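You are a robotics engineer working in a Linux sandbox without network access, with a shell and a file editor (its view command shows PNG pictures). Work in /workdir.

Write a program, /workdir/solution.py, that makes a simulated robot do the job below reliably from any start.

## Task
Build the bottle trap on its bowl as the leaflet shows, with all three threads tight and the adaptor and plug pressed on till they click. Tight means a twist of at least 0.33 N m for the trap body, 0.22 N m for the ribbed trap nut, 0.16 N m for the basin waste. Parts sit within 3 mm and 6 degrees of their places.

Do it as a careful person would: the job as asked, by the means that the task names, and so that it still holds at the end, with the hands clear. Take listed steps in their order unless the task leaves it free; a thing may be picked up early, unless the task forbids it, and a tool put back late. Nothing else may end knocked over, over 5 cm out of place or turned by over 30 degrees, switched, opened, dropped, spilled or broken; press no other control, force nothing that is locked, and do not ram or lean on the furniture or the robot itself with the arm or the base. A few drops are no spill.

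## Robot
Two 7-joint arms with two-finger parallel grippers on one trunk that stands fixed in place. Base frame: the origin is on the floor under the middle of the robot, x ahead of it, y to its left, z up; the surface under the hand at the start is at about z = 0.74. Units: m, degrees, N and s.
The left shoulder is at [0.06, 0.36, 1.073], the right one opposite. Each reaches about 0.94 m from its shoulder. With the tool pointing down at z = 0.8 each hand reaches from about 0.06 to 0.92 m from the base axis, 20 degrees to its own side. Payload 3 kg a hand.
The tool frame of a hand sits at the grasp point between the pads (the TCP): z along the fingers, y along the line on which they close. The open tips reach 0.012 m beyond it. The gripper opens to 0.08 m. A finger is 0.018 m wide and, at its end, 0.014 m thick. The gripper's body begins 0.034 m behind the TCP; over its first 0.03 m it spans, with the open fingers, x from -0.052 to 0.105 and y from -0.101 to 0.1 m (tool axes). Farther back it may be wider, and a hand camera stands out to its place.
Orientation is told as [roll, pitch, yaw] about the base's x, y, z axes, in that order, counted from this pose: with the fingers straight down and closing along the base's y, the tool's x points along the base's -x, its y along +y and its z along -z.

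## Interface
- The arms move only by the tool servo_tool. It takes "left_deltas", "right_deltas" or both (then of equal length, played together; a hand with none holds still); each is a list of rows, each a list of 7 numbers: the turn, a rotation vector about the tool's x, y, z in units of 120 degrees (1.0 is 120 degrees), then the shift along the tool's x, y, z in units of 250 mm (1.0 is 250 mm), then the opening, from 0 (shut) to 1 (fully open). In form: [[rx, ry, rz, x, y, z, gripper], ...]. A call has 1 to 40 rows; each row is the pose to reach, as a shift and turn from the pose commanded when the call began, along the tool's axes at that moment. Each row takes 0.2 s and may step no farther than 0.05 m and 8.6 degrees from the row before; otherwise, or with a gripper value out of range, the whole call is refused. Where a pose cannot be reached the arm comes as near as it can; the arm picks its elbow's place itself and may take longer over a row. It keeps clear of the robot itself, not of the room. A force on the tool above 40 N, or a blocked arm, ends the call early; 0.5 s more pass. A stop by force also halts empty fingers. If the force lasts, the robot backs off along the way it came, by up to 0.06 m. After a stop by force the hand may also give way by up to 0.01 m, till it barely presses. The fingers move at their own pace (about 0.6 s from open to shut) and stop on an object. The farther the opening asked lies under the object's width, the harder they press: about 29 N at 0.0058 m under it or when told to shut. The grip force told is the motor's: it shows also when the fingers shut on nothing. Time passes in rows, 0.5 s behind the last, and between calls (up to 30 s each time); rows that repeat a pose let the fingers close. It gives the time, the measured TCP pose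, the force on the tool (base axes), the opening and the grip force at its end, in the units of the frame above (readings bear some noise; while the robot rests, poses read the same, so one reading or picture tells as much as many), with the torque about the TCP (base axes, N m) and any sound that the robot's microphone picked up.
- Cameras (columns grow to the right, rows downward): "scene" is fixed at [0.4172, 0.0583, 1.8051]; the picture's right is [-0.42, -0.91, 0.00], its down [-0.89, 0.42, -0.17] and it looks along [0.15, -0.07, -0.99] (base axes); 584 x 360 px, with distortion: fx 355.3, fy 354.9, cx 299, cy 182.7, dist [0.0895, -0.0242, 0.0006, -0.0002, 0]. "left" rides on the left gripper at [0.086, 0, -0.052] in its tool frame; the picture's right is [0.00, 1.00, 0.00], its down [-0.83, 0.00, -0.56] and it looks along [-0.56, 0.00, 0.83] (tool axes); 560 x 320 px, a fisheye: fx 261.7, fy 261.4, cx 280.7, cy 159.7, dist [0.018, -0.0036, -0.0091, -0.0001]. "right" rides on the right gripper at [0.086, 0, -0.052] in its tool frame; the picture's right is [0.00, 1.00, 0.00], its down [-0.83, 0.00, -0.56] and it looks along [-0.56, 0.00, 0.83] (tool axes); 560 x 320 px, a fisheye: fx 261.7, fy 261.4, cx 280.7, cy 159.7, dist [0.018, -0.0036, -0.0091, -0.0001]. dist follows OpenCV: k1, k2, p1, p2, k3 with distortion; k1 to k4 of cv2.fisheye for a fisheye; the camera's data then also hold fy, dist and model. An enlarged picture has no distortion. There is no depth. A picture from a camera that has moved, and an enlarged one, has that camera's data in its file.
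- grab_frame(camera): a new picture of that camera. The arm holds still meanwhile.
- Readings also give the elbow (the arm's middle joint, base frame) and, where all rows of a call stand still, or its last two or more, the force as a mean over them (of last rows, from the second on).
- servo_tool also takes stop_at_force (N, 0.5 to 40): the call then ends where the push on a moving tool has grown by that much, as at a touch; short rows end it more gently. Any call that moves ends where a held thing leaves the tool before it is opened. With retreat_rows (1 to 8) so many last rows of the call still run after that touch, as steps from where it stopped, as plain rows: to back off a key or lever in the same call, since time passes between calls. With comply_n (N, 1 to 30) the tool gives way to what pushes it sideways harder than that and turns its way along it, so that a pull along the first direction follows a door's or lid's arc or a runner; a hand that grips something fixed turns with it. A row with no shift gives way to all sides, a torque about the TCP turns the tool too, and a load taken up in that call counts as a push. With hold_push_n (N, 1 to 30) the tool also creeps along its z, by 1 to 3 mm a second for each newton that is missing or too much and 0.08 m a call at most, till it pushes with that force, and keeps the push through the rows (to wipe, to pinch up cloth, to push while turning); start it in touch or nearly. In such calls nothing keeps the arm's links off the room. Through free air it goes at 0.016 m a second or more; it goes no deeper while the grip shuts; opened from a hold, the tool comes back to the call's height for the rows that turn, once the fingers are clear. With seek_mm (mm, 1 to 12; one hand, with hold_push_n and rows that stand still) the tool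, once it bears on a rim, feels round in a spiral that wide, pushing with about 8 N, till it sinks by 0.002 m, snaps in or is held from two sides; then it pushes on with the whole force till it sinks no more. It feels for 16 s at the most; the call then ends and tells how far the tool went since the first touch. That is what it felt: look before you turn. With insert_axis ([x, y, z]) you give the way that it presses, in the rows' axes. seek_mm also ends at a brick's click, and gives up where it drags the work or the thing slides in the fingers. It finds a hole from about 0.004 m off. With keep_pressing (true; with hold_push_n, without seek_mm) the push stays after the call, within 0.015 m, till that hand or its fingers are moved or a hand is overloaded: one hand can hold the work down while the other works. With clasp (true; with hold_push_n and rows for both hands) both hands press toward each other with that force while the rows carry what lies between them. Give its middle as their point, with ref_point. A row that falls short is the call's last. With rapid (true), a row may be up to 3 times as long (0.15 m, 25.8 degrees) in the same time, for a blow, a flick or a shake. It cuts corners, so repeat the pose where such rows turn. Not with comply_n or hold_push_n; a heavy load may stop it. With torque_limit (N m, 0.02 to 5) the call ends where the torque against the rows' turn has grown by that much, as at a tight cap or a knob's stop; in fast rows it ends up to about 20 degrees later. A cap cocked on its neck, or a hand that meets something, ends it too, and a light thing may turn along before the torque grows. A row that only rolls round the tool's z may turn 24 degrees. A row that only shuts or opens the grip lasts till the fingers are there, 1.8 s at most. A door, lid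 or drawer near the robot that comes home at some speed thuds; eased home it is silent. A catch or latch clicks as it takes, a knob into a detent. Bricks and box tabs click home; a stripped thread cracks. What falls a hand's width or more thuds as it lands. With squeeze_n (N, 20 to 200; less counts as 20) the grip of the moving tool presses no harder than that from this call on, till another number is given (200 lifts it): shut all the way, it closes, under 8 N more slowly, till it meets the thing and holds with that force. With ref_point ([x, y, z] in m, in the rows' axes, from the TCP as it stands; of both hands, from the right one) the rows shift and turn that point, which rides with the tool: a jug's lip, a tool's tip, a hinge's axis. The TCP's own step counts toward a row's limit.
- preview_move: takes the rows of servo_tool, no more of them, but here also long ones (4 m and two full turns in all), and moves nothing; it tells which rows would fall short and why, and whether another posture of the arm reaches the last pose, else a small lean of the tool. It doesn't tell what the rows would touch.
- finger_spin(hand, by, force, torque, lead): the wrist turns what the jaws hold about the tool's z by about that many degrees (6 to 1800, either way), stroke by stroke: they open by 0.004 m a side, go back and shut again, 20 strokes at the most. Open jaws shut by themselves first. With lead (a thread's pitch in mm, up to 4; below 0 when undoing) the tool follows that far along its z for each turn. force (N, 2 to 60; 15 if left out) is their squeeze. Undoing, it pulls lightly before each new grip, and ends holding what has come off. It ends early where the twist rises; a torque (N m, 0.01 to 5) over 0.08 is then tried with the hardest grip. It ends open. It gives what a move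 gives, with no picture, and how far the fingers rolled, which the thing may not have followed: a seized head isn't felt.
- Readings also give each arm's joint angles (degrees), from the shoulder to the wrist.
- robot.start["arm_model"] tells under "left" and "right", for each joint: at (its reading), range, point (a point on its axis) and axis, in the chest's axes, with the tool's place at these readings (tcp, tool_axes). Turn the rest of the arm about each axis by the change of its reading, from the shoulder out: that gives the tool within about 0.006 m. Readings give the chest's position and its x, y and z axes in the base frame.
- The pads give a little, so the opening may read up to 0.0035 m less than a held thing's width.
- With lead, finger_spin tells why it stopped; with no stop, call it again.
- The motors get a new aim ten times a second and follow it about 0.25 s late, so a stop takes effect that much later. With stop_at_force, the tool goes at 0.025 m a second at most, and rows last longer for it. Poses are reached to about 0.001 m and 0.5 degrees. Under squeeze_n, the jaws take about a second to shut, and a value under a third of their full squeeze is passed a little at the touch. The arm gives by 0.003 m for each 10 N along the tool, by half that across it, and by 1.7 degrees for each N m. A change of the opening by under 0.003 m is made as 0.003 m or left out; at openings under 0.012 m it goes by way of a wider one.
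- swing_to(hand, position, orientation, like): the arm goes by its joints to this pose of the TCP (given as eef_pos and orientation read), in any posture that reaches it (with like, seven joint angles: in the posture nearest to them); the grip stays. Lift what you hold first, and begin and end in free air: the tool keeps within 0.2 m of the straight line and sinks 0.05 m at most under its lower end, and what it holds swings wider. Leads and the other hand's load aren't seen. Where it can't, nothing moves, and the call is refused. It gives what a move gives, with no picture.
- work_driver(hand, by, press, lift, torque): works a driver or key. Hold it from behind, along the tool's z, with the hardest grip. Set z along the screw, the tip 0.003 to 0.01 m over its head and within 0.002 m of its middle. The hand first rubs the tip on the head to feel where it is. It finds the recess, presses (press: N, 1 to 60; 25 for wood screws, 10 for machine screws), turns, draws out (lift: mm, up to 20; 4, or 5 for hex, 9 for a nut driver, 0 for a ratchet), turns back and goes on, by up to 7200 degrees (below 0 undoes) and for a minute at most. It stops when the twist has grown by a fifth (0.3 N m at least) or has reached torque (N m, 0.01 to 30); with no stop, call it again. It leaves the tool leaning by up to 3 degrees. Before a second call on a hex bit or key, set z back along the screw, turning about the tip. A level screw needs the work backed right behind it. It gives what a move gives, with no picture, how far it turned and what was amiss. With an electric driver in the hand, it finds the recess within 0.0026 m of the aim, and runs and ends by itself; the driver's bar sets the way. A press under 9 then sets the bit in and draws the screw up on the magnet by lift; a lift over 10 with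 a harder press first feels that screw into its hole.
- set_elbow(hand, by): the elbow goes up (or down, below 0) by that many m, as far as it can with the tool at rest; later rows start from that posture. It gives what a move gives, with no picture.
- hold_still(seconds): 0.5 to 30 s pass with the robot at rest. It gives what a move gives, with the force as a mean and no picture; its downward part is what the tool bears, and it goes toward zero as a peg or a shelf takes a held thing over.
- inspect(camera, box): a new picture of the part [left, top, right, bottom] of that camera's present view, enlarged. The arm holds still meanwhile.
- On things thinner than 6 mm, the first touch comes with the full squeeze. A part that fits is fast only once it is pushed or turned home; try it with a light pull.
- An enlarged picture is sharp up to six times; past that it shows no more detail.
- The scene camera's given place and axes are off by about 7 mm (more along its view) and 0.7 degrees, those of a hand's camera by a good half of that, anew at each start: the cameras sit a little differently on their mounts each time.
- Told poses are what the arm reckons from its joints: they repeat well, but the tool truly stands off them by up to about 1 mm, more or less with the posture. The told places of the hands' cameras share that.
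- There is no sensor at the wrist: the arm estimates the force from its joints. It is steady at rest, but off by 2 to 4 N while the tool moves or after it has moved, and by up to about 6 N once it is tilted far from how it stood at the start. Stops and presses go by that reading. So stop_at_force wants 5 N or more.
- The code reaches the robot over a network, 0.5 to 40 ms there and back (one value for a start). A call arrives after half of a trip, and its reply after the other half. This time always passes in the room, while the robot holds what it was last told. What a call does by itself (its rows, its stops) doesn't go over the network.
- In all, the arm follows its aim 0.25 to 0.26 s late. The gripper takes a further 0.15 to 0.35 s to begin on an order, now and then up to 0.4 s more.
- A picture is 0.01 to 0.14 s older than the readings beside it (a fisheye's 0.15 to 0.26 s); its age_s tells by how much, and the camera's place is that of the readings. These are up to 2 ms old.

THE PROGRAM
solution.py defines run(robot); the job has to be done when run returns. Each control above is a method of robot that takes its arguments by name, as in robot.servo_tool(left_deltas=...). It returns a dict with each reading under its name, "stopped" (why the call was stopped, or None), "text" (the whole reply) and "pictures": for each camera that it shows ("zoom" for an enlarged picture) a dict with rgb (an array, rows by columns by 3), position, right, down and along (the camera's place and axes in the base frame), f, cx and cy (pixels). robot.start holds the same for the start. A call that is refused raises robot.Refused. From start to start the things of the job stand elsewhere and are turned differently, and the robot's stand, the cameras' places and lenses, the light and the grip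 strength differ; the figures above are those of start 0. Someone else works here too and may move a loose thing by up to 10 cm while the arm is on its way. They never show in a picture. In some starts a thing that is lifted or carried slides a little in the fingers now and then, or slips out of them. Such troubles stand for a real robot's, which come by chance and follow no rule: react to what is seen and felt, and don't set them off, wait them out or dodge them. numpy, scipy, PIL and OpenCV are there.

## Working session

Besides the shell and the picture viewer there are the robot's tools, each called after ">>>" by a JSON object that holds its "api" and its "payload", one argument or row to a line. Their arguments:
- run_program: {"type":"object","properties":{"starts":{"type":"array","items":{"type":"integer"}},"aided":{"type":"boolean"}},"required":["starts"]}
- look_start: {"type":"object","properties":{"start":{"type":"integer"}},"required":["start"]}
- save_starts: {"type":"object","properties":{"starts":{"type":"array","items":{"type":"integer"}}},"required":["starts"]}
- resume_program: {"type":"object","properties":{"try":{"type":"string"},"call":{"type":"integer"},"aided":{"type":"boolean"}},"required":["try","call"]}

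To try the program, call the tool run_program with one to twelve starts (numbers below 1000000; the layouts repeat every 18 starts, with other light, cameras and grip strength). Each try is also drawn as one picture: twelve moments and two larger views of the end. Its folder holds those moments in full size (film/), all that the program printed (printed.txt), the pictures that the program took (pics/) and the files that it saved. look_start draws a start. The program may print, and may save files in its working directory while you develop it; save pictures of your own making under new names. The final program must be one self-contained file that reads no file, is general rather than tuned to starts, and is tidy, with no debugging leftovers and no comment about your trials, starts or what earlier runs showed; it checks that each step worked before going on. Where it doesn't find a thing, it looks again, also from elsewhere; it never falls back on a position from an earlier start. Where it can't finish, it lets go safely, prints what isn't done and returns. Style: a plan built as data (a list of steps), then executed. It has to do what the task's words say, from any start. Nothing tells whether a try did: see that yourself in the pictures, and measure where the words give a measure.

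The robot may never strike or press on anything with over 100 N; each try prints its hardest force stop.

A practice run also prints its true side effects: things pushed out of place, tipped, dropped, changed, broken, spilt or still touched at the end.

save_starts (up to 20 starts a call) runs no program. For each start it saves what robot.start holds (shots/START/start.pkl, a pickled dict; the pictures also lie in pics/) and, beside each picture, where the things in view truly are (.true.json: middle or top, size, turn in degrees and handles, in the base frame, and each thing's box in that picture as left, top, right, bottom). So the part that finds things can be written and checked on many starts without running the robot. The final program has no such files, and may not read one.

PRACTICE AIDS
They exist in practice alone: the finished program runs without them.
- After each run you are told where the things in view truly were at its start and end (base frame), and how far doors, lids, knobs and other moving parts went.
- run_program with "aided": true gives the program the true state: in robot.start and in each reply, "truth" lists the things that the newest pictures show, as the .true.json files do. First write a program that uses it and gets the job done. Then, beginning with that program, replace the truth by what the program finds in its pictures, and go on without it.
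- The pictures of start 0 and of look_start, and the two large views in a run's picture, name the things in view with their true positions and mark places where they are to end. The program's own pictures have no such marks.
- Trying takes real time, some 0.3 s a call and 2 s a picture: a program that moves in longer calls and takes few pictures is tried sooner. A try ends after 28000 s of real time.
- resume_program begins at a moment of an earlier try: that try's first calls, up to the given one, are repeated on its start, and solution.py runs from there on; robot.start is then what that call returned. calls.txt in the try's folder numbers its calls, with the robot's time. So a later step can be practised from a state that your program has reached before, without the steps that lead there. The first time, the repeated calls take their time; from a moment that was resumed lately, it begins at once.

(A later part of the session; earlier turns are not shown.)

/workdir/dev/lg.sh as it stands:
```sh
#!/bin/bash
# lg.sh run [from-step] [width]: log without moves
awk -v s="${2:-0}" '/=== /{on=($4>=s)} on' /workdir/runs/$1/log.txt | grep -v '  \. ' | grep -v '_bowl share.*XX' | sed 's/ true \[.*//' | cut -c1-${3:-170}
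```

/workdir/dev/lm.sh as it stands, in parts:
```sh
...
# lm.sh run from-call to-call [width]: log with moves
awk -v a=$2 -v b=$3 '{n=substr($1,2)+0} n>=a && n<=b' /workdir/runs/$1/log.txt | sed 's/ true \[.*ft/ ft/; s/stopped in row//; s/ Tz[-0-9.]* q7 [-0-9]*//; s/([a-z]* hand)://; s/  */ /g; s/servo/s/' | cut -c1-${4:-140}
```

View /workdir/view/a.png

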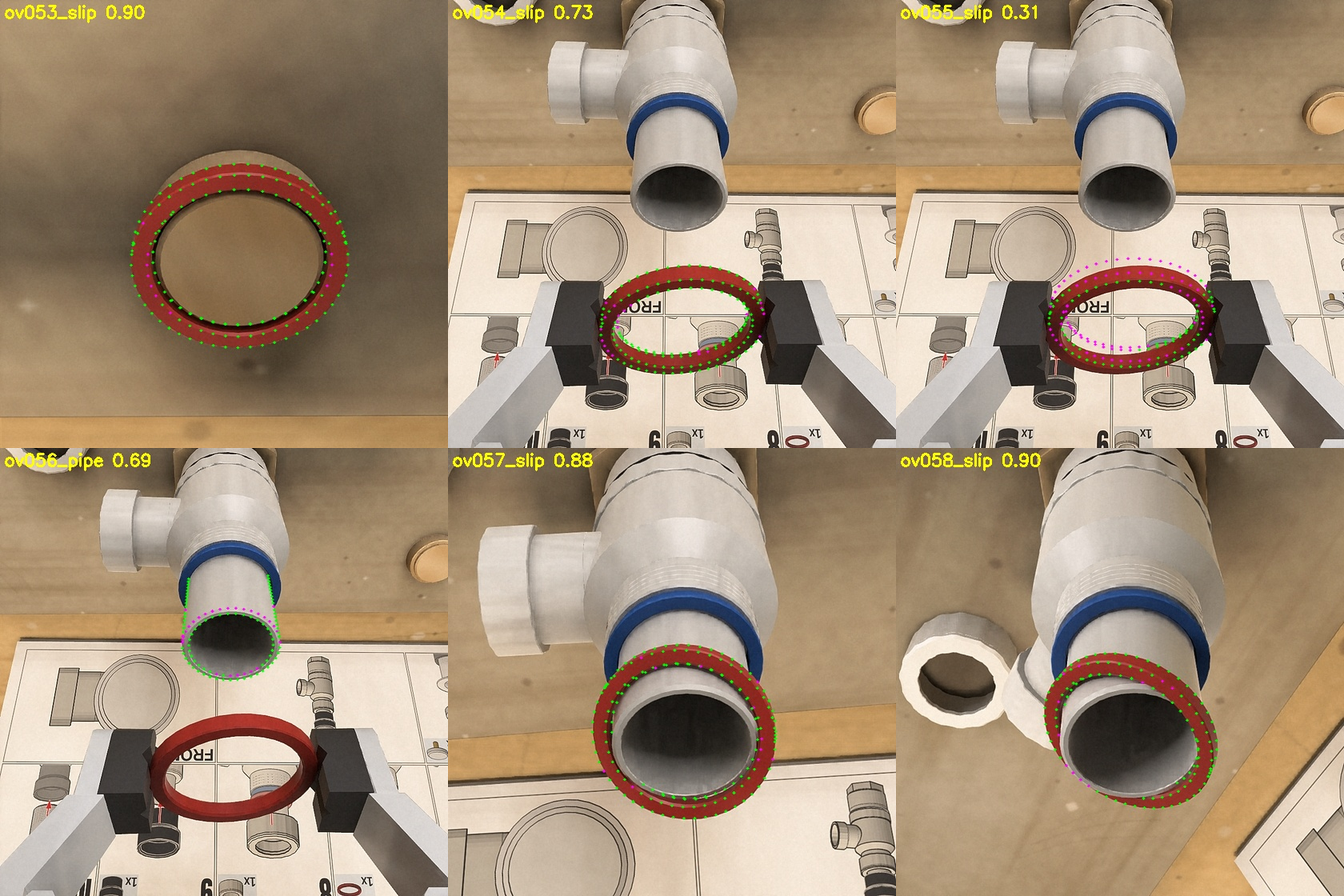

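```bash
cd /workdir && cat dev/r3.py; cat dev/replay.py; ls runs | tail -20
```

```text
exec(open('/workdir/dev/replay.py').read())
class FA: pass
for run in sys.argv[1:]:
    st=pickle.load(open(f'/workdir/runs/{run}/state1.pkl','rb'))
    F=Fitter.__new__(Fitter); F.bench=B=Bench(); B.board=st['bench']['board']
    for tag,n,p,g,c,reach,d,share,pose,t in records(run):
        if int(tag[2:5])<25: continue
        F.covers=lambda *a: c; t0=time.time()
        arm=FA(); arm.look=lambda *a: p
        if reach==.012 or reach==.006: kind='loose'; new=F.spot(arm,n,g[0],reach); 
        elif abs(reach-.009)<1e-6:
            kind='hand'; fg=[(o,pl) for o,pl in c if len(o.solids)==8]; o,pl=min(fg,key=lambda f:length(f[1][:3,3]-apply(g[0],PARTS[n].shape.middle)))
            arm.pose=pl; arm.load=Load(n,inverse(pl)@g[0],2*o.solids[0].low[1]); F.look_in_hand(arm,p); new=pl@arm.load.pose
        elif len(g)==1:
            kind='mate'; q,new=F.recognise(n,[upright(g[0],PARTS[n].shape.middle)],p,level(4*MM,MM),firmness((3,3,.2),(.5,.5,2))); kind+='%.2f'%q
        else:
            kind='exam'; F.face=lambda *a: True; B.poses={'bowl':B.board}; B.stack={'bowl'}
            if n not in('seal','dip','body'): B.poses['pipe']=raised(B.board,.068); B.stack.add('pipe')
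            try: F.examine(arm,n,g[0]); new=B.poses[n]
            except Mishap: new=None
        if kind=='hand' or new is None or length(err(n,new,t))>2.5: print(run[4:],tag,kind,'old',err(n,pose,t),'%.0f'%tilt(pose),'new',None if new is None else (err(n,new,t),round(tilt(new))),t['tilt'],'%.1fs'%(time.time()-t0))
import sys, glob, json, pickle, time
for f in sorted(glob.glob('/workdir/src/[a-z]_*.py')): exec(compile(open(f).read(), f, 'exec'))
sys.path[:0]=['/workdir']; from mont import mont
np.set_printoptions(suppress=True, linewidth=200, precision=1)
def shots(run):
    S=pickle.load(open(f'/workdir/runs/{run}/shots.pkl','rb')); return [s for s in S if s[1]!='match'], [s for s in S if s[1]=='match']
def picture(s, error=None):
    d=dict(s[2]); d['rgb']=cv2.imdecode(d['rgb'],1); return Picture(d, Camera(s[3].copy() if error is None else error))
def records(run, pick=lambda tag: True):
    P,M=shots(run)
    for _,_,tag,told,error,guesses,covers,reach,doubt,share,pose,t in M:
        if not pick(tag): continue
        s=[s for s in P if np.allclose(s[2]['position'],told[:3,3],atol=1e-6) and np.allclose(s[2]['along'],told[:3,2],atol=1e-6)][-1]
        yield tag, tag.split('_')[1], picture(s,error), guesses, [(PARTS[c].shape if isinstance(c,str) else fingers(c),p) for c,p in covers], reach, doubt, share, pose, t
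def err(name,pose,t): return (apply(pose, PARTS[name].shape.middle+[.014*(name=='body'),0,0])-t['centre'])*1e3 if t else None
def draw(pic, shape, pose, covers=(), text='', edges=False):
    im=pic.rgb.copy()
    if edges: im[pic.distance.min(0)==0]=(0,255,255)
    pts,_,_,hit=pic.pairs(shape,pose,covers,.5*MM)
    for u,h in zip(pic.pixels(pts),hit): cv2.circle(im,tuple(np.round(u*8).astype(int).tolist()),9,(0,255,0) if h else (255,0,255),-1,cv2.LINE_AA,3)
    cv2.putText(im,text,(5,22),0,.7,(255,255,0),2); return im
021_start0
022_start0
023_start0
024_start0
025_start109
025_start111
025_start112
025_start115
025_start116
025_start121
026_start0
027_start0
028_start0
028_start4
029_start3
029_start8
030_start19
030_start20
030_start25
030_start26
```

```bash
cd /workdir && dev/lg.sh 030_start20 1 150 | cut -c1-140
```

```text
[49 123s] === 1 put the bowl seal onto the bowl (try 0) real 188s cpu 25s
[49 123s] choose seal ('right', 0, 24.5, [0.26, 0.97, 0.0])
[52 134s] ov027_seal share 0.93 moved [ 0.8 -1.5  0.9] err [-0.2 -0.5  0.2] tilt 0/0
[60 145s] ov028_seal share 0.88 moved [ 0.1 -1.5 -3.5] err [ 0.  -0.6 -0.2] tilt 17/17
[67 159s] ov029_seal share 0.84 moved [-1.  -2.2  6.8] err [ 0.  -0.6 -0.2] tilt 15/15
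[67 159s] ov030_bowl share 0.85 moved [ 0.3 -0.9  0. ] err [ 0.2 -1.2 -0.5] tilt 0/0
[69 162s] ov031_seal share 0.78 moved [-0.1  0.4 -0.2] err [ 0.4 -0.3  0. ] tilt 0/0
[69 162s] ov032_bowl share 0.77 moved [-0.1  0.7  0. ] err [ 0.3 -0.6 -0.5] tilt 0/0
[75 170s] ov033_seal share 0.85 moved [-0.6  0.4  1.4] err [-0.3 -0.2  0.7] tilt 2/0
[75 170s] done: err [-0.3 -0.2  0.7] tilt 0/0
[75 170s] === 2 put the dip tube onto the bowl (try 0) real 266s cpu 30s
[75 170s] choose dip ('left', 0, 0, [-0.5, 0.87, 0.0])
[79 184s] ov034_dip share 0.94 moved [-1.3 -0.2 -0.9] err [ 0.4 -0.4 -1.1] tilt 1/0
[85 195s] ov035_dip share 0.69 moved [ 0.1  0.2 -0. ] err [ 0.6  0.2 -0.2] tilt 1/0
[85 195s] ov036_dip share 0.69 moved [-0.1  0.   0.2] err [0.3 0.  0.1] tilt 1/0
[85 195s] ov037_bowl share 0.77 moved [-0.5  0.6  0. ] err [-0.2  0.  -0.5] tilt 0/0
[91 206s] ov038_dip share 0.90 moved [-0.3 -0.3 -0.4] err [ 0.8 -0.1 -0.6] tilt 1/0
[91 206s] done: err [ 0.8 -0.1 -0.6] tilt 0/0
[91 206s] === 3 make room round the bowl (try 0) real 319s cpu 33s
[91 206s] === 4 put the trap body onto the dip tube (try 0) real 319s cpu 33s
[91 206s] choose body None
[91 206s] choose body ('right', 60, 0, [-0.5, -0.87, 0.0])
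[95 222s] ov039_body share 0.74 moved [-0.1  0.1  0.3] err [ 0.2 -0.9 -0.7] tilt 92/92
[101 237s] ov040_body share 0.60 moved [ 0.8  0.8 -1.8] err [ 0.5 -0.  -0.4] tilt 1/1
[101 237s] ov041_body share 0.48 moved [-0.1  0.4 -0.4] err [ 0.1 -0.2  0.8] tilt 1/1
[105 244s] choose body ('left', 0, 0, [0.71, 0.71, 0.0])
[110 264s] ov042_body share 0.73 moved [-0.8  0.3 -0.8] err [-0.3 -0.2 -0.8] tilt 1/0
[114 273s] MISHAP the fingers missed the trap body
[114 273s] === 4 put the trap body onto the dip tube (try 1) real 407s cpu 40s
[118 281s] hunt body x48 0.00 4s err [-11.7 -17.7 -27.1] tilt 91/0
[118 281s] hunt body x192 0.67 13s err [ 0.7 -0.8 -2.4] tilt 0/0
[118 281s] choose body ('right', 0, 0, [0.0, 1.0, 0.0])
[121 312s] ov043_body share 0.69 moved [-0.9  0.4 -0.7] err [ 0.1 -0.5 -0.8] tilt 0/0
[127 325s] ov044_body share 0.68 moved [ 0.  -0.8  0.2] err [ 0.7 -0.7 -0.1] tilt 0/0
[127 325s] ov045_body share 0.66 moved [-0.1 -0.5  0.1] err [ 0.7 -0.4 -0.2] tilt 0/0
[127 325s] ov046_dip share 0.61 moved [-0.4  0.2  0. ] err [ 0.5  0.1 -0.6] tilt 0/0
[133 335s] ov047_body share 0.72 moved [ 0.2 -0.5 -0.6] err [ 0.6 -0.5 -0.7] tilt 0/0
[133 335s] done: err [ 0.6 -0.5 -0.6] tilt 0/0
[133 335s] === 5 screw the trap body tight (try 0) real 508s cpu 63s
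[137 349s] ov048_body share 0.78 moved [-0.4 -0.   0. ] err [ 0.4 -0.5 -0.6] tilt 1/0
[144 427s] ov049_body share 0.73 moved [ 0.9  0.7 -6.2] err [ 0.3  0.3 -0.8] tilt 1/0
[167 458s] done: err [ 1.3  0.3 -0.8] tilt 0/0
[167 458s] === 6 put the inlet pipe onto the trap body (try 0) real 752s cpu 66s
[167 458s] choose pipe ('right', 0, 0, [0.5, 0.87, 0.0])
[171 472s] ov050_pipe share 0.92 moved [-0.4 -1.2  0.3] err [ 0.2 -0.6 -0.2] tilt 0/0
[177 484s] ov051_pipe share 0.68 moved [-0.2 -0.1  0.5] err [ 0.7 -0.8 -0.4] tilt 0/0
[177 484s] ov052_pipe share 0.69 moved [-0.2 -0.1  0.3] err [ 0.8 -0.8 -0.6] tilt 0/0
[177 484s] ov053_body share 0.44 moved [-0.7 -0.8 -0. ] err [-0.4 -0.6 -0.8] tilt 0/0
[183 496s] ov054_pipe share 0.80 moved [-0.3  0.5  0.2] err [ 0.2 -0.5 -0.3] tilt 1/0
[183 496s] done: err [ 0.2 -0.5 -0.3] tilt 0/0
[183 496s] === 7 put the cone seal onto the inlet pipe (try 0) real 802s cpu 68s
[183 496s] choose cone ('left', 0, -16.6, [-0.26, 0.97, 0.0])
[187 511s] ov055_cone share 0.90 moved [-0.1  1.2 -0.2] err [-0.1 -0.5  0.3] tilt 1/0
[195 526s] ov056_cone share 0.83 moved [ 1.2 -0.6  0.4] err [ 1.1  0.  -0.6] tilt 4/4
[195 526s] ov057_pipe share 0.72 moved [ 0.2  0.1 -0. ] err [ 0.4 -0.4 -0.3] tilt 0/0
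[201 535s] ov058_cone share 0.92 moved [-1.1 -0.3 -0.6] err [-0.5 -0.6 -0.1] tilt 3/0
[201 535s] done: err [-0.5 -0.6 -0.1] tilt 0/0
[201 535s] === 8 put the slip ring onto the inlet pipe (try 0) real 855s cpu 72s
[201 535s] choose slip ('left', 0, 0, [-0.26, 0.97, 0.0])
[204 541s] ov059_slip share 0.91 moved [ 0.5  0.2 -0.4] err [ 0.3 -0.5 -0.6] tilt 1/0
[210 553s] ov060_slip share 0.79 moved [ 0.8  0.1 -0.5] err [ 1.2 -0.4 -0.4] tilt 0/0
[210 553s] ov061_slip share 0.76 moved [ 0.1 -0.1 -0. ] err [ 0.5 -0.6  0.1] tilt 1/0
[210 553s] ov062_pipe share 0.74 moved [ 0.2 -0.7 -0. ] err [ 0.7 -0.  -0.3] tilt 0/0
[216 563s] ov063_slip share 0.84 moved [-0.9  0.6 -0.3] err [-0.1 -0.3  0.5] tilt 1/0
[216 563s] done: err [-0.1 -0.3  0.5] tilt 0/0
[216 563s] === 9 put the trap nut onto the inlet pipe (try 0) real 900s cpu 74s
[216 563s] choose nut ('left', 0, 0, [0.71, -0.71, 0.0])
[219 573s] ov064_nut share 0.87 moved [-5.   0.6 -0.5] err [-0.4 -0.3 -1.1] tilt 0/0
[225 585s] ov065_nut share 0.68 moved [0.  1.1 1.2] err [-0.3  0.6  0.3] tilt 0/0
[225 585s] ov066_nut share 0.58 moved [-0.6  0.4  0.3] err [-0.8 -0.1 -0.5] tilt 1/0
[225 585s] ov067_pipe share 0.79 moved [-0.7  0.4  0. ] err [-0.  -0.4 -0.3] tilt 0/0
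[231 598s] ov068_nut share 0.85 moved [-0.2 -0.1 -0.6] err [-0.4 -0.4 -1.3] tilt 1/0
[231 598s] done: err [-0.4 -0.4 -1.3] tilt 0/0
[231 598s] === 10 screw the trap nut tight (try 0) real 963s cpu 77s
[236 615s] ov069_nut share 0.71 moved [ 0.8 -0.3  0. ] err [ 0.5 -0.7 -1.3] tilt 1/0
[244 701s] ov070_nut share 0.77 moved [ 0.7  0.5 -6.5] err [ 1.1 -0.2 -1.8] tilt 0/0
[298 762s] done: err [ 1.1 -0.2 -1.8] tilt 0/0
[298 762s] === 11 put the adaptor onto the inlet pipe (try 0) real 1420s cpu 79s
[298 762s] choose adaptor ('right', 0, 0, [-0.26, 0.97, 0.0])
[300 767s] ov071_adaptor share 0.80 moved [0.  1.1 0.1] err [ 0.3 -0.4 -0.4] tilt 1/0
[306 779s] ov072_adaptor share 0.54 moved [ 0.3 -0.8  0.3] err [ 0.2 -0.3  0.2] tilt 1/0
[306 779s] ov073_adaptor share 0.51 moved [ 0.4 -0.7  0.1] err [ 0.3 -0.1  0.1] tilt 1/0
[306 779s] ov074_pipe share 0.66 moved [ 0.3 -0.6 -0. ] err [ 0.2 -1.  -0.3] tilt 0/0
[312 789s] ov075_adaptor share 0.70 moved [ 0.2  0.5 -0.7] err [ 0.6 -0.4 -1.1] tilt 1/1
[312 789s] done: err [ 0.6 -0.4 -1.1] tilt 0/1
[312 789s] === 12 press the adaptor on till it clicks (try 0) real 1480s cpu 81s
[316 806s] ov076_adaptor share 0.72 moved [-0.6  0.1 -0.1] err [ 0.2 -0.3 -1.2] tilt 1/1
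[323 824s] ov077_adaptor share 0.80 moved [  0.4  -0.3 -10.6] err [ 0.5 -0.6 -0.9] tilt 0/0
[323 824s] done: err [ 0.5 -0.6 -0.9] tilt 0/0
[323 824s] === 13 put the basin waste onto the adaptor (try 0) real 1557s cpu 83s
[323 824s] choose waste ('left', 0, 0, [-0.26, 0.97, 0.0])
[326 832s] ov078_waste share 0.81 moved [ 0.4 -1.7  0.2] err [ 0.1 -0.1 -0.2] tilt 0/0
[332 847s] ov079_waste share 0.74 moved [ 0.1 -0.6  0.9] err [ 0.1 -0.5  0.4] tilt 0/0
[332 847s] ov080_waste share 0.71 moved [ 0.3 -0.5  0.6] err [ 0.2 -0.4  0.2] tilt 0/0
[332 847s] ov081_adaptor share 0.65 moved [-0.4 -0.  -0. ] err [ 0.1 -0.7 -0.9] tilt 0/0
[338 861s] ov082_waste share 0.84 moved [ 0.2  0.4 -0. ] err [ 0.4 -0.2 -0.5] tilt 0/0
[338 861s] done: err [ 0.4 -0.2 -0.5] tilt 0/0
[338 861s] === 14 screw the basin waste tight (try 0) real 1627s cpu 86s
[341 872s] ov083_adaptor share 0.73 moved [-0.1  0.6 -0.3] err [ 0.1 -0.1 -1.1] tilt 1/0
[347 886s] ov084_waste share 0.83 moved [-0.3 -0.9  0.4] err [ 0.3 -1.1 -0.1] tilt 0/0
[355 962s] ov085_waste share 0.83 moved [-0.6 -0.  -5.6] err [ 0.  -1.1  0.3] tilt 1/0
[392 1006s] ov086_waste share 0.84 moved [-0.1 -0.1 -0.3] err [ 0.1 -1.2 -0. ] tilt 1/0
[399 1042s] ov087_waste share 0.87 moved [-0.3 -0.1 -0.6] err [ 0.1 -0.2  0.3] tilt 1/0
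[425 1080s] done: err [ 1.1 -1.2  0.3] tilt 0/0
[425 1080s] === 15 put the plug onto the basin waste (try 0) real 2793s cpu 91s
[425 1080s] choose plug ('left', 0, 0, [1.0, -0.0, 0.0])
[428 1088s] ov088_plug share 0.91 moved [ 1.7 -1.5  0.5] err [-0.4  0.3  0.3] tilt 0/0
[434 1104s] ov089_plug share 0.78 moved [ 0.3 -0.4  0.8] err [ 0.1 -0.3  0.6] tilt 0/0
[434 1104s] ov090_plug share 0.76 moved [ 0.2 -0.3  0.6] err [ 0.  -0.3  0.5] tilt 0/0
[434 1104s] ov091_waste share 0.69 moved [-0.7  1.3 -0. ] err [0.4 0.1 0.3] tilt 0/0
[440 1119s] ov092_plug share 0.92 moved [ 0.3 -0.5  0.7] err [-0.3 -0.4  0.4] tilt 0/0
[440 1119s] done: err [-0.3 -0.4  0.4] tilt 0/0
[440 1119s] === 16 press the plug on till it clicks (try 0) real 2856s cpu 95s
[444 1133s] ov093_plug share 0.93 moved [-0.1 -0.2  0.2] err [-0.3 -0.6  0.7] tilt 0/0
[451 1146s] ov094_plug share 0.91 moved [-0.2 -0.2 -1.3] err [-0.3 -0.7  0.4] tilt 0/0
[451 1146s] done: err [-0.3 -0.7  0.4] tilt 0/0
[452 1152s] END real 2910s cpu 97s
```

```bash
cd /workdir && f=runs/030_start20/log.txt; awk '{n=substr($1,2)+0} n>=338 && n<=425' $f | sed 's/ true \[.*ft/ ft/; s/stopped in row//; s/([a-z]* hand)://; s/  */ /g; s/servo/s/' | cut -c1-230
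```

```text
[338 861s] ov082_waste share 0.84 moved [ 0.2 0.4 -0. ] err [ 0.4 -0.2 -0.5] tilt 0/0 ft [0.919, 0.967]
[338 861s] done: err [ 0.4 -0.2 -0.5] tilt 0/0 ft [0.919, 0.967]
[338 861s] === 14 screw the basin waste tight (try 0) real 1627s cpu 86s
[339 870s] . l s38 [583.2 21.8 891.7] [179.4 -84.6 90.8] w73.1 F[-0.4 -2.9 -0.3] Tz-0.06 q7 -147 
[340 872s] . l s2 [583.2 21.9 891.7] [179.6 -84.6 90.6] w58.2 F[-0.6 -3. -0.6] Tz-0.05 q7 -147 
[341 872s] ov083_adaptor share 0.73 moved [-0.1 0.6 -0.3] err [ 0.1 -0.1 -1.1] tilt 1/0 ft [0.89, 0.926]
[342 873s] . l s2 [582.6 -1.1 894. ] [-171.3 -84.8 81. ] w58.2 F[ 0.5 -0.6 -0.4] Tz0.08 q7 -146 
[343 877s] . l s19 [582.6 -46. 897.7] [-171.5 -84.9 81.3] w58.2 F[ 0.8 -2.4 -2. ] Tz-0.11 q7 -144 
[344 879s] . l s3 [582.8 -45.8 897.6] [-171.9 -84.9 81.7] w40.7 F[ 1.3 -2.2 -2. ] Tz-0.09 q7 -144 
[345 884s] . r s22 [ 584.4 -49.3 1037.1] [ -0.1 0. -30.1] w63.7 F[ 1.4 0.8 -0.4] Tz-0.23 q7 65 
[346 886s] . r s8 [ 575. -46. 1034.9] [ -0.1 0. -29.6] w63.7 F[ 1.6 1.4 -0.7] Tz-0.04 q7 65 
[347 886s] ov084_waste share 0.83 moved [-0.3 -0.9 0.4] err [ 0.3 -1.1 -0.1] tilt 0/0 ft [0.919, 0.967]
[348 888s] . r s2 [ 575.1 -46. 1034.8] [ -0.1 0. -29.1] w73.8 F[ 1.9 0.6 -0.7] Tz-0.04 q7 64 
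[349 889s] . r s2 [ 582.8 -51.8 1013.5] [ 0. -0.1 -29.9] w73.8 F[ 1.1 -0.3 -0.6] Tz0.00 q7 65 
[350 893s] . r s19 [583.2 -51.6 968.5] [ 0. -0.1 -29.9] w73.8 F[1. 0.7 0.4] Tz-0.17 q7 66 
[351 957s] . r finge0 [583.3 -49.7 962. ] [ -0.1 0.1 -60.4] w72.5 F[ 1.8 0.9 -0.2] Tz-0.08 q7 93 fingers rolled: 930.0 | strokes: 6
[352 958s] . r s3 [582.9 -49.9 961.9] [ -0.1 0.1 -46.5] w72.5 F[ 1.3 -0.4 -0.7] Tz-0.14 q7 79 
[353 960s] . r s5 [ 582.7 -50.1 1012.4] [ -0.1 0.1 -46.6] w72.5 F[ 0.8 0.5 -1.2] Tz0.01 q7 79 
[354 962s] . r s7 [ 575.1 -46.8 1035.1] [ 0.2 -0.3 -29.3] w72.5 F[ 1.1 0.8 -1.6] Tz-0.06 q7 62 
[355 962s] ov085_waste share 0.83 moved [-0.6 -0. -5.6] err [ 0. -1.1 0.3] tilt 1/0 ft [0.913, 0.961]
[356 964s] . r s5 [ 582.6 -51.1 1032.4] [ 0.2 -0.4 -29.8] w72.5 F[-0.2 0.1 -1. ] Tz-0.20 q7 62 
[357 965s] . r s2 [ 582.6 -51.1 1032.4] [ 0.2 -0.4 -29.8] w72.5 F[-0.1 0.1 -1. ] Tz-0.21 q7 62 
[358 966s] . r s2 [ 582.6 -51. 1007.7] [ 0.2 -0.4 -29.8] w72.5 F[ 0.7 1. -1. ] Tz-0.11 q7 62 
[359 971s] . r s19 [582.9 -50.8 962.4] [ 0.2 -0.4 -29.8] w72.5 F[ 0.3 -0.1 -1.3] Tz-0.13 q7 63 
[360 973s] . r s3 [583.1 -50.9 962.7] [ 0.4 -0.2 -29.8] w56.4 F[ 1.8 2.4 -0.4] Tz-0.04 q7 63 
[361 974s] . r hold_0 [583.1 -50.9 962.7] [ 0.4 -0.2 -29.8] w56.4 F[ 1.7 2.4 -0.3] Tz-0.03 q7 63 
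[362 975s] . r hold_0 [583.1 -50.9 962.7] [ 0.4 -0.2 -29.8] w56.4 F[ 1.7 2.4 -0.3] Tz-0.04 q7 63 
[363 976s] . r hold_0 [583.1 -50.9 962.7] [ 0.4 -0.2 -29.8] w56.4 F[ 1.8 2.4 -0.4] Tz-0.04 q7 63 
[364 977s] . r s2 [583.1 -51. 962.7] [ 0.3 -0.2 -31. ] w56.4 F[ 1.2 1.7 -1.7] Tz0.02 q7 64 
[365 978s] . r s2 [583.2 -50.9 962.6] [ 0.3 -0.2 -32.3] w56.4 F[ 1. 1.3 -0.6] Tz0.01 q7 65 
[366 979s] . r s2 [583.1 -50.9 962.7] [ 0.2 -0.3 -33.6] w56.4 F[ 1.2 3.2 -0.5] Tz0.01 q7 66 
[367 980s] . r s2 [583.2 -50.8 962.6] [ 0.2 -0.2 -34.5] w56.4 F[ 0.5 0.9 -0.8] Tz-0.05 q7 67 
[368 980s] . r s2 [583.1 -51. 962.6] [ 0.3 -0.2 -35.8] w56.4 F[ 1. 1.7 -1.8] Tz-0.16 q7 68 
[369 982s] . r s2 [583.1 -50.9 962.6] [ 0.3 -0.2 -37. ] w56.4 F[ 1.3 1.6 -1.7] Tz-0.13 q7 70 
[370 982s] . r s2 [583.2 -50.8 962.6] [ 0.3 -0.2 -38.3] w56.4 F[ 1.9 1.2 -1.1] Tz-0.08 q7 71 
[371 983s] . r s2 [583.1 -51. 962.6] [ 0.3 -0.2 -39.3] w56.4 F[ 1.8 1.7 -2.1] Tz-0.00 q7 72 
[372 984s] . r s2 [583.1 -50.8 962.6] [ 0.2 -0.2 -40.9] w56.4 F[ 0.9 1.5 -1. ] Tz-0.03 q7 74 
[373 985s] . r s2 [583. -51. 962.6] [ 0.3 -0.2 -41.9] w56.4 F[ 1.5 2.6 -0.4] Tz-0.03 q7 74 
[374 986s] . r s2 [583.1 -50.8 962.6] [ 0.2 -0.2 -43.1] w56.4 F[ 2.6 1.8 -0.5] Tz-0.07 q7 76 
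[375 987s] . r s2 [582.9 -51.2 962.6] [ 0.3 -0.2 -44.3] w56.4 F[ 1.6 2.9 -0.6] Tz-0.06 q7 77 
[376 988s] . r s2 [583.1 -50.8 962.6] [ 0.2 -0.2 -45.4] w56.4 F[2.8 1.7 0. ] Tz-0.08 q7 78 
[377 989s] . r s2 [583.2 -50.7 962.6] [ 0.2 -0.2 -46.6] w56.4 F[ 1.5 2.2 -0.4] Tz-0.15 q7 79 
[378 990s] . r s2 [583. -51. 962.6] [ 0.2 -0.2 -47.7] w56.4 F[ 1.8 2.1 -0.1] Tz-0.06 q7 80 
[379 991s] . r s2 [583.1 -50.9 962.5] [ 0.2 -0.2 -49. ] w56.4 F[2. 1.7 0.4] Tz-0.14 q7 81 
[380 992s] . r s2 [583. -51.3 962.6] [ 0.2 -0.1 -50.5] w56.4 F[ 1. 1.8 -0.7] Tz-0.21 q7 83 
[381 993s] . r s2 [583.1 -50.9 962.5] [ 0.2 -0.2 -51.4] w56.4 F[ 1.3 1.1 -0.6] Tz-0.14 q7 84 
[382 994s] . r s2 [583.2 -50.8 962.5] [ 0.1 -0.2 -52.6] w56.4 F[ 1. 0.9 -0.2] Tz-0.12 q7 85 
[383 995s] . r s2 [583.2 -50.7 962.5] [ 0.1 -0.2 -53.8] w56.4 F[2. 1.8 0. ] Tz-0.17 q7 86 
[384 996s] . r s2 [583. -51. 962.5] [ 0.2 -0.2 -55.1] w56.4 F[ 1.9 2. -0.7] Tz-0.26 q7 87 
[385 997s] . r hold_0 [583.1 -51. 962.5] [ 0.2 -0.2 -55.1] w56.4 F[ 2. 2. -0.6] Tz-0.24 q7 87 
[386 998s] . r hold_0 [583.1 -51. 962.5] [ 0.2 -0.2 -55.1] w56.4 F[ 2. 2. -0.6] Tz-0.24 q7 87 
[387 999s] . r hold_0 [583.1 -51. 962.5] [ 0.2 -0.2 -55.1] w56.4 F[ 2. 1.9 -0.6] Tz-0.26 q7 87 
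[388 1000s] . r s2 [583.1 -51. 962.5] [ 0.2 -0.2 -55.1] w74.3 F[ 1.3 0.7 -0.6] Tz-0.23 q7 87 
[389 1002s] . r s6 [ 582.7 -51.5 1032.5] [ 0.2 -0.2 -55.1] w74.3 F[2.4 0.8 0.4] Tz-0.08 q7 87 
[390 1004s] . r s5 [ 582.5 -51.1 1032.3] [ 0.2 -0.2 -45. ] w74.3 F[ 2.1 0.4 -1.7] Tz-0.03 q7 77 
[391 1006s] . r s6 [ 574.7 -46.8 1030.1] [ 0.2 -0.2 -29.3] w74.3 F[ 3. 0.1 -1.6] Tz-0.07 q7 62 
[392 1006s] ov086_waste share 0.84 moved [-0.1 -0.1 -0.3] err [ 0.1 -1.2 -0. ] tilt 1/0 ft [0.912, 0.961]
[393 1008s] . r s4 [ 582.8 -50.8 1006.9] [ 0.1 -0.1 -45.1] w74.3 F[0.9 0.3 0.7] Tz-0.13 q7 77 
[394 1012s] . r s19 [582.9 -50.9 962.4] [ 0.1 -0.2 -45. ] w74.3 F[ 1.3 -0.2 -1.2] Tz-0.17 q7 78 
[395 1037s] . r finge0 [583.2 -50.5 962.2] [ 0.1 -0.2 69.6] w72.2 F[ 1.4 -0.1 -1.7] Tz-0.08 q7 -34 fingers rolled: 110.0 | strokes: 3 | stopped: the twist at the wrist rose to the torque asked for
[396 1038s] . r s2 [583.2 -50.6 962.1] [ 0.1 -0.2 64.3] w72.2 F[ 1.1 0.4 -1.1] Tz-0.14 q7 -29 
[397 1040s] . r s5 [ 583.1 -50. 1012. ] [ 0.1 -0.2 64.3] w72.2 F[ 0.6 0.4 -0.1] Tz-0.11 q7 -30 
[398 1042s] . r s7 [ 578.7 -59. 1029.5] [ 0. 0. 60.3] w72.2 F[0.6 0.9 0. ] Tz-0.02 q7 -27 
[399 1042s] ov087_waste share 0.87 moved [-0.3 -0.1 -0.6] err [ 0.1 -0.2 0.3] tilt 1/0 ft [0.912, 0.96]
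[400 1045s] . r s7 [ 583.1 -51.3 1031.9] [ 0. 0. 59.8] w72.2 F[ 1.6 0.8 -0.6] Tz-0.02 q7 -26 
[401 1046s] . r s2 [ 583.1 -51.3 1031.9] [ 0. 0. 59.8] w75.2 F[ 1.6 0.8 -0.5] Tz-0.04 q7 -26 
[402 1047s] . r s2 [ 582.7 -51.5 1006.8] [ 0. 0. 59.8] w75.2 F[ 1.3 0.7 -1. ] Tz-0.02 q7 -25 
[403 1051s] . r s19 [583. -51.3 961.6] [ 0. 0. 59.8] w75.2 F[ 1.1 -0.3 -0.6] Tz-0.14 q7 -24 
[404 1053s] . r s3 [583. -51.3 961.7] [ 0. 0. 59.8] w57.3 F[ 1.2 -0.3 -0.6] Tz-0.12 q7 -24 
[405 1054s] . r hold_0 [583.1 -51.3 961.7] [ 0. 0. 59.8] w57.3 F[ 1.2 -0.3 -0.5] Tz-0.12 q7 -24 
[406 1055s] . r hold_0 [583.1 -51.3 961.7] [ 0. 0. 59.8] w57.3 F[ 1.1 -0.3 -0.6] Tz-0.11 q7 -24 
[407 1056s] . r hold_0 [583.1 -51.3 961.7] [ 0. 0. 59.8] w57.3 F[ 1.1 -0.3 -0.6] Tz-0.12 q7 -24 
[408 1057s] . r s2 [583. -51.2 961.7] [ 0. 0. 59.3] w57.3 F[ 0.7 -0.2 -0.2] Tz-0.34 q7 -24 
[409 1058s] . r hold_0 [583. -51.2 961.7] [ 0. 0. 59.2] w57.3 F[ 0.7 -0.3 -0.3] Tz-0.38 q7 -24 
[410 1059s] . r hold_0 [583. -51.2 961.7] [ 0. 0. 59.2] w57.3 F[ 0.7 -0.3 -0.4] Tz-0.39 q7 -24 
[411 1060s] . r hold_0 [583. -51.2 961.7] [ 0. 0. 59.2] w57.3 F[ 0.7 -0.3 -0.3] Tz-0.37 q7 -24 
[412 1061s] . r s2 [583. -51.2 961.7] [ 0. 0.1 58.2] w57.3 F[ 2.4 -0.3 -1.1] Tz-0.28 q7 -23 
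[413 1062s] . r s2 [583. -51.2 961.7] [ 0. 0.1 56.9] w57.3 F[ 2. 0.2 -1. ] Tz-0.38 q7 -21 
[414 1063s] . r hold_0 [583. -51.2 961.7] [ 0. 0.1 56.8] w57.3 F[ 1.9 0. -0.8] Tz-0.41 q7 -21 
[415 1064s] . r hold_0 [583. -51.2 961.7] [ 0. 0.1 56.8] w57.3 F[ 1.9 0.1 -0.9] Tz-0.33 q7 -21 
[416 1065s] . r hold_0 [583. -51.2 961.7] [ 0. 0.1 56.8] w57.3 F[ 1.9 0. -0.8] Tz-0.37 q7 -21 
[417 1066s] . r s2 [582.9 -51.2 961.7] [ 0. 0.1 55.5] w57.3 F[ 1.6 0.8 -0.1] Tz-0.50 q7 -20 
[418 1067s] . r hold_0 [582.9 -51.2 961.7] [ 0. 0.1 55.5] w57.3 F[1.6 0.7 0. ] Tz-0.44 q7 -20 
[419 1068s] . r hold_0 [582.9 -51.2 961.7] [ 0. 0.1 55.5] w57.3 F[1.7 0.8 0. ] Tz-0.44 q7 -20 
[420 1069s] . r hold_0 [582.9 -51.2 961.7] [ 0. 0.1 55.4] w57.3 F[1.6 0.7 0. ] Tz-0.44 q7 -20 
[421 1070s] . r s2 [583. -51.2 961.7] [ 0. 0.1 54.9] w74.3 F[1.9 0.9 0.2] Tz-0.15 q7 -19 
[422 1072s] . r s6 [ 583.3 -50.8 1031.9] [ 0. 0. 54.9] w74.3 F[ 0.7 -0.3 -1.2] Tz-0.06 q7 -21 
[423 1077s] . r s22 [ 358. -559.3 1149.8] [ -0.1 -0.2 -30. ] w74.3 F[ 0.7 0.5 -1.9] Tz-0.06 q7 3 
[424 1079s] . l s2 [582.7 -46.1 897.6] [-172. -84.9 81.8] w60.5 F[ 0.2 -1.8 -1.5] Tz0.01 q7 -144 
[425 1080s] . l s6 [582.7 24.3 891.5] [-172.4 -85. 82.2] w60.5 F[-0.3 -3.9 -0.9] Tz-0.02 q7 -146 
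[425 1080s] done: err [ 1.1 -1.2 0.3] tilt 0/0 ft [0.912, 0.96]
[425 1080s] === 15 put the plug onto the basin waste (try 0) real 2793s cpu 91s
[425 1080s] choose plug ('left', 0, 0, [1.0, -0.0, 0.0])
```

```bash
cd /workdir && f=runs/030_start20/log.txt; awk '{n=substr($1,2)+0} (n>=106 && n<=118) || (n>=138 && n<=167)' $f | sed 's/ true \[.*ft/ ft/; s/stopped in row//; s/([a-z]* hand)://; s/  */ /g; s/servo/s/' | cut -c1-200;  awk '{n=substr($1,2)+0} (n>=238 && n<=298)' $f | sed 's/ true \[.*ft/ ft/; s/stopped in row//; s/([a-z]* hand)://; s/  */ /g; s/servo/s/; s/\[[-0-9. ]*\] \[/[/; s/F\[.*\] Tz/Tz/' | cut -c1-160
```

```text
[106 256s] . r s40 [ 361.1 -534.3 1136.2] [ -1.4 1.8 -24.1] w55.2 F[ 0.8 -0.1 -1.7] Tz-0.06 q7 20 
[107 258s] . r s3 [ 357.8 -560.2 1148.8] [ 0.4 -0.2 -30. ] w55.2 F[ 0.2 -1. -0.3] Tz-0.09 q7 22 
[108 263s] . l s23 [442.5 39.3 895.8] [ 0. 0. -45.] w46.0 F[-0.2 1.6 0.8] Tz0.01 q7 -4 
[109 264s] . l s2 [442.5 39.6 895.8] [ 0. 0. -45.] w55.9 F[-0.4 1.6 0.5] Tz0.02 q7 -4 
[110 264s] ov042_body share 0.73 moved [-0.8 0.3 -0.8] err [-0.3 -0.2 -0.8] tilt 1/0 ft [0.752, 0.828]
[111 266s] . l s2 [441.1 39.9 870.6] [ 0. 0.1 -45. ] w55.9 F[-0.7 3.6 -0.1] Tz0.02 q7 -4 
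[112 270s] . l s19 [442.4 38.1 825.9] [ 0. 0.1 -45. ] w55.9 F[-2. 2. 1.3] Tz-0.06 q7 -3 
[113 272s] . l s3 [442.5 38.1 825.9] [ 0. 0.1 -45. ] w0.0 F[-1.7 1.9 1.4] Tz-0.07 q7 -3 
[114 273s] . l s2 [442.5 38.1 825.9] [ 0. 0. -45.] w56.1 F[-2. 2.1 1.4] Tz-0.08 q7 -3 
[114 273s] MISHAP the fingers missed the trap body
[114 273s] === 4 put the trap body onto the dip tube (try 1) real 407s cpu 40s
[115 276s] . l s12 [431.7 96.3 996.5] [ 0.2 0. -80.2] w56.1 F[-1. 1.2 0.2] Tz-0.03 q7 -45 
[117 281s] . l s19 [383. 38.5 996.1] [ 0. -0.3 -0.2] w56.1 F[-0.4 1.6 0.1] Tz-0.07 q7 42 
[118 281s] hunt body x48 0.00 4s err [-11.7 -17.7 -27.1] tilt 91/0 ft [0.752, 0.828] [np.float64(0.0), 0.0]
[118 281s] hunt body x192 0.67 13s err [ 0.7 -0.8 -2.4] tilt 0/0 ft [0.752, 0.828] [np.float64(0.0), np.float64(0.0)]
[118 281s] choose body ('right', 0, 0, [0.0, 1.0, 0.0])
[138 351s] . l s3 [582.2 -50.4 919.9] [ 0.3 0.3 29.9] w56.1 F[-1.2 1.5 0. ] Tz0.05 q7 73 
[139 355s] . l s19 [583. -50.8 875.8] [ 0.3 0.2 29.9] w56.1 F[-0.8 1.7 0.1] Tz0.00 q7 74 
[140 421s] . l finge0 [583.4 -49.6 871.3] [ -0.5 -0.3 -157.6] w60.3 F[-2.4 1.4 -0.2] Tz0.01 q7 -103 fingers rolled: 958.0 | strokes: 7 | stopped: the twist at the wrist rose to the torque asked for
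[141 423s] . l s4 [583.8 -49.1 871.1] [ -0.6 -0.3 -142.3] w60.3 F[-1.2 1.2 -0.8] Tz0.14 q7 -89 
[142 424s] . l s5 [583.2 -49.3 920.9] [ -0.6 -0.3 -142.3] w60.3 F[-0.3 2.8 1.5] Tz0.05 q7 -91 
[143 427s] . l s9 [588.3 -43. 946.5] [ 0.1 0. -128.2] w60.3 F[-1.1 2.2 -0.6] Tz-0.05 q7 -79 
[144 427s] ov049_body share 0.73 moved [ 0.9 0.7 -6.2] err [ 0.3 0.3 -0.8] tilt 1/0 ft [0.796, 0.872]
[145 431s] . l s13 [583.6 -49.9 917.1] [ 0. 0. -86.] w60.3 F[-1.1 1.6 0. ] Tz0.00 q7 -38 
[146 432s] . l s2 [583.6 -49.8 917.1] [ 0. 0. -86.] w71.3 F[-1.2 1.8 -0.1] Tz0.00 q7 -38 
[147 433s] . l s2 [583.4 -49.5 892.3] [ 0. 0. -86.] w71.3 F[-1.6 0.8 -0.3] Tz0.09 q7 -38 
[148 437s] . l s19 [583.4 -50.1 847.8] [ 0. 0. -86.] w71.3 F[-0.7 2.3 0.4] Tz-0.04 q7 -36 
[149 439s] . l s3 [583.3 -49.9 846.9] [ 0.1 0. -86. ] w53.6 F[-1.4 2.7 0.9] Tz-0.01 q7 -36 
[150 440s] . l hold_0 [583.4 -49.9 846.9] [ 0.1 0. -86. ] w53.6 F[-1.2 2.8 1.1] Tz-0.01 q7 -36 
[151 441s] . l hold_0 [583.4 -49.9 846.9] [ 0.1 0. -86. ] w53.6 F[-1.2 2.6 1. ] Tz-0.01 q7 -36 
[152 442s] . l hold_0 [583.4 -49.9 846.9] [ 0.1 0. -86. ] w53.6 F[-1.2 2.6 1.1] Tz-0.00 q7 -36 
[153 443s] . l s2 [583.3 -50. 846.9] [ 0.1 0. -87. ] w53.6 F[-1.1 2.3 0.6] Tz-0.00 q7 -37 
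[154 444s] . l s2 [583.4 -49.6 846.9] [ 0.1 -0.3 -87.7] w53.6 F[-1.7 -0.5 0.6] Tz-0.38 q7 -38 
[155 445s] . l hold_0 [583.4 -49.7 847. ] [ 0.1 -0.3 -87.7] w53.6 F[-1.6 1. 0.3] Tz-0.33 q7 -38 
[156 446s] . l hold_0 [583.4 -49.8 846.9] [ 0.1 -0.2 -87.8] w53.6 F[-1.3 1.1 0.6] Tz-0.32 q7 -38 
[157 447s] . l hold_0 [583.3 -49.8 846.9] [ 0.1 -0.2 -87.8] w53.6 F[-1.5 1.1 0.6] Tz-0.29 q7 -38 
[158 448s] . l s2 [583.4 -49.8 846.9] [ 0.1 -0.2 -88.3] w53.6 F[-1.4 1.3 0.5] Tz-0.59 q7 -38 
[159 449s] . l hold_0 [583.3 -49.8 846.9] [ 0.1 -0.2 -88.5] w53.6 F[-1.2 1.5 0.3] Tz-0.54 q7 -39 
[160 450s] . l hold_0 [583.3 -49.8 846.9] [ 0.1 -0.2 -88.6] w53.6 F[-1.2 1.5 0.5] Tz-0.47 q7 -39 
[161 451s] . l hold_0 [583.3 -49.8 846.9] [ 0.1 -0.2 -88.7] w53.6 F[-1.1 1.6 0.4] Tz-0.43 q7 -39 
[162 452s] . l s2 [583.4 -49.8 846.9] [ 0.1 -0.2 -89.5] w53.6 F[-1.1 1.6 0.7] Tz-0.67 q7 -40 
[163 453s] . l hold_0 [583.3 -49.8 846.9] [ 0.1 -0.2 -89.7] w53.6 F[-1. 1.7 0.6] Tz-0.58 q7 -40 
[164 454s] . l hold_0 [583.3 -49.8 846.9] [ 0.1 -0.2 -89.8] w53.6 F[-1. 1.7 0.9] Tz-0.54 q7 -40 
[165 455s] . l hold_0 [583.3 -49.8 846.9] [ 0.1 -0.2 -89.9] w53.6 F[-0.9 1.6 0.5] Tz-0.51 q7 -40 
[166 456s] . l s2 [583.4 -49.8 846.9] [ 0.1 -0.2 -90.9] w71.5 F[-1.2 2.1 0.3] Tz-0.04 q7 -41 
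[167 458s] . l s6 [583.4 -50.2 917.4] [ 0.1 -0.2 -90.9] w71.5 F[-0.3 1.6 -2.1] Tz-0.05 q7 -43 
[167 458s] done: err [ 1.3 0.3 -0.8] tilt 0/0 ft [0.795, 0.872]
[167 458s] === 6 put the inlet pipe onto the trap body (try 0) real 752s cpu 66s
[167 458s] choose pipe ('right', 0, 0, [0.5, 0.87, 0.0])
[238 618s] . r s3 [ 0. 0.1 -30. ] w64.6 Tz-0.10 q7 66 
[239 622s] . r s19 [ -0.1 0.1 -30. ] w64.6 Tz-0.15 q7 68 
[240 697s] . r finge0 [-0.2 -0.3 12.7] w72.7 Tz0.04 q7 23 fingers rolled: 892.0 | strokes: 7 | stopped: the twist at the wrist rose to the torque asked for
[241 698s] . r s2 [-0.2 -0.3 16.3] w72.7 Tz-0.02 q7 20 
[242 699s] . r s5 [-0.2 -0.3 16.2] w72.7 Tz-0.12 q7 19 
[243 701s] . r s7 [-0.2 0. 30.6] w72.7 Tz-0.11 q7 4 
[244 701s] ov070_nut share 0.77 moved [ 0.7 0.5 -6.5] err [ 1.1 -0.2 -1.8] tilt 0/0 ft [0.863, 0.883]
[245 704s] . r s6 [-0.2 0. 30.1] w72.7 Tz-0.11 q7 5 
[246 705s] . r s2 [-0.2 0. 30. ] w64.6 Tz-0.12 q7 5 
[247 706s] . r s2 [-0.2 0. 30. ] w64.6 Tz0.10 q7 6 
[248 710s] . r s19 [-0.2 0. 30.1] w64.6 Tz-0.12 q7 7 
[249 712s] . r s3 [-0.2 0. 30. ] w48.1 Tz-0.12 q7 7 
[250 713s] . r hold_0 [-0.2 0. 30. ] w48.1 Tz-0.13 q7 7 
[251 714s] . r hold_0 [-0.2 0. 30. ] w48.1 Tz-0.12 q7 7 
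[252 715s] . r hold_0 [-0.2 0. 30. ] w48.1 Tz-0.12 q7 7 
[253 716s] . r s2 [-0.3 -0.1 28.9] w48.1 Tz-0.13 q7 8 
[254 717s] . r s2 [-0.3 -0.2 27.8] w48.1 Tz-0.06 q7 9 
[255 718s] . r s2 [-0.3 -0.1 26.6] w48.1 Tz-0.04 q7 10 
[256 719s] . r s2 [-0.3 -0.1 25.8] w48.1 Tz-0.31 q7 11 
[257 720s] . r s2 [-0.3 0. 24.6] w48.1 Tz-0.40 q7 12 
[258 721s] . r hold_0 [-0.4 0. 24.4] w47.8 Tz-0.31 q7 12 
[259 722s] . r hold_0 [-0.4 0. 24.4] w47.8 Tz-0.26 q7 12 
[260 723s] . r hold_0 [-0.4 0. 24.3] w47.8 Tz-0.20 q7 12 
[261 724s] . r s2 [-0.4 0. 23.3] w47.8 Tz-0.40 q7 13 
[262 725s] . r hold_0 [-0.4 0. 23.2] w47.8 Tz-0.31 q7 13 
[263 726s] . r hold_0 [-0.4 0. 23.2] w47.8 Tz-0.27 q7 13 
[264 727s] . r hold_0 [-0.4 0. 23.1] w47.8 Tz-0.26 q7 13 
[265 728s] . r s2 [-0.3 0. 22.2] w47.8 Tz-0.43 q7 14 
[266 729s] . r hold_0 [-0.4 0. 22.1] w47.8 Tz-0.34 q7 14 
[267 730s] . r hold_0 [-0.4 0. 22. ] w47.8 Tz-0.30 q7 14 
[268 731s] . r hold_0 [-0.3 0. 22. ] w47.8 Tz-0.27 q7 15 
[269 732s] . r s2 [-0.3 0.1 21. ] w47.6 Tz-0.42 q7 15 
[270 733s] . r hold_0 [-0.3 0.1 20.9] w47.6 Tz-0.35 q7 15 
[271 734s] . r hold_0 [-0.3 0.1 20.8] w47.6 Tz-0.31 q7 16 
[272 735s] . r hold_0 [-0.3 0.1 20.8] w47.6 Tz-0.30 q7 16 
[273 736s] . r s2 [-0.3 0. 20.1] w47.6 Tz-0.66 q7 16 
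[274 737s] . r hold_0 [-0.3 0. 19.8] w47.6 Tz-0.49 q7 16 
[275 738s] . r hold_0 [-0.3 0. 19.7] w47.6 Tz-0.41 q7 16 
[276 739s] . r hold_0 [-0.3 0. 19.6] w47.6 Tz-0.35 q7 17 
[277 740s] . r s2 [-0.3 0. 19. ] w47.6 Tz-0.62 q7 17 
[278 741s] . r hold_0 [-0.3 0. 18.8] w47.6 Tz-0.49 q7 17 
[279 742s] . r hold_0 [-0.3 0. 18.6] w47.6 Tz-0.42 q7 18 
[280 743s] . r hold_0 [-0.3 0. 18.6] w47.6 Tz-0.38 q7 18 
[281 744s] . r s2 [-0.4 0. 18. ] w47.6 Tz-0.63 q7 18 
[282 745s] . r hold_0 [-0.4 0. 17.7] w47.6 Tz-0.50 q7 18 
[283 746s] . r hold_0 [-0.4 0. 17.6] w47.6 Tz-0.42 q7 18 
[284 747s] . r hold_0 [-0.4 0. 17.5] w47.6 Tz-0.36 q7 19 
[285 748s] . r s2 [-0.3 -0.1 16.8] w47.6 Tz-0.67 q7 19 
[286 749s] . r hold_0 [-0.3 -0.1 16.5] w47.6 Tz-0.54 q7 19 
[287 750s] . r hold_0 [-0.3 -0.1 16.4] w47.6 Tz-0.44 q7 20 
[288 751s] . r hold_0 [-0.3 -0.1 16.3] w47.6 Tz-0.39 q7 20 
[289 752s] . r s2 [-0.4 -0.1 15.6] w47.6 Tz-0.71 q7 20 
[290 753s] . r hold_0 [-0.3 -0.1 15.4] w47.6 Tz-0.57 q7 21 
[291 754s] . r hold_0 [-0.3 -0.1 15.2] w47.6 Tz-0.46 q7 21 
[292 755s] . r hold_0 [-0.3 -0.1 15.1] w47.6 Tz-0.41 q7 21 
[293 756s] . r s2 [-0.4 -0.1 14.5] w47.6 Tz-0.73 q7 22 
[294 757s] . r hold_0 [-0.4 0. 14.2] w47.6 Tz-0.60 q7 22 
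[295 758s] . r hold_0 [-0.4 0. 14.1] w47.6 Tz-0.50 q7 22 
[296 759s] . r hold_0 [-0.4 0. 14. ] w47.6 Tz-0.44 q7 22 
[297 760s] . r s2 [-0.2 -0.2 13.2] w64.6 Tz-0.15 q7 22 
[298 762s] . r s6 [-0.2 -0.2 13.2] w64.6 Tz-0.02 q7 21 
[298 762s] done: err [ 1.1 -0.2 -1.8] tilt 0/0 ft [0.863, 0.883]
[298 762s] === 11 put the adaptor onto the inlet pipe (try 0) real 1420s cpu 79s
[298 762s] choose adaptor ('right', 0, 0, [-0.26, 0.97, 0.0])
```

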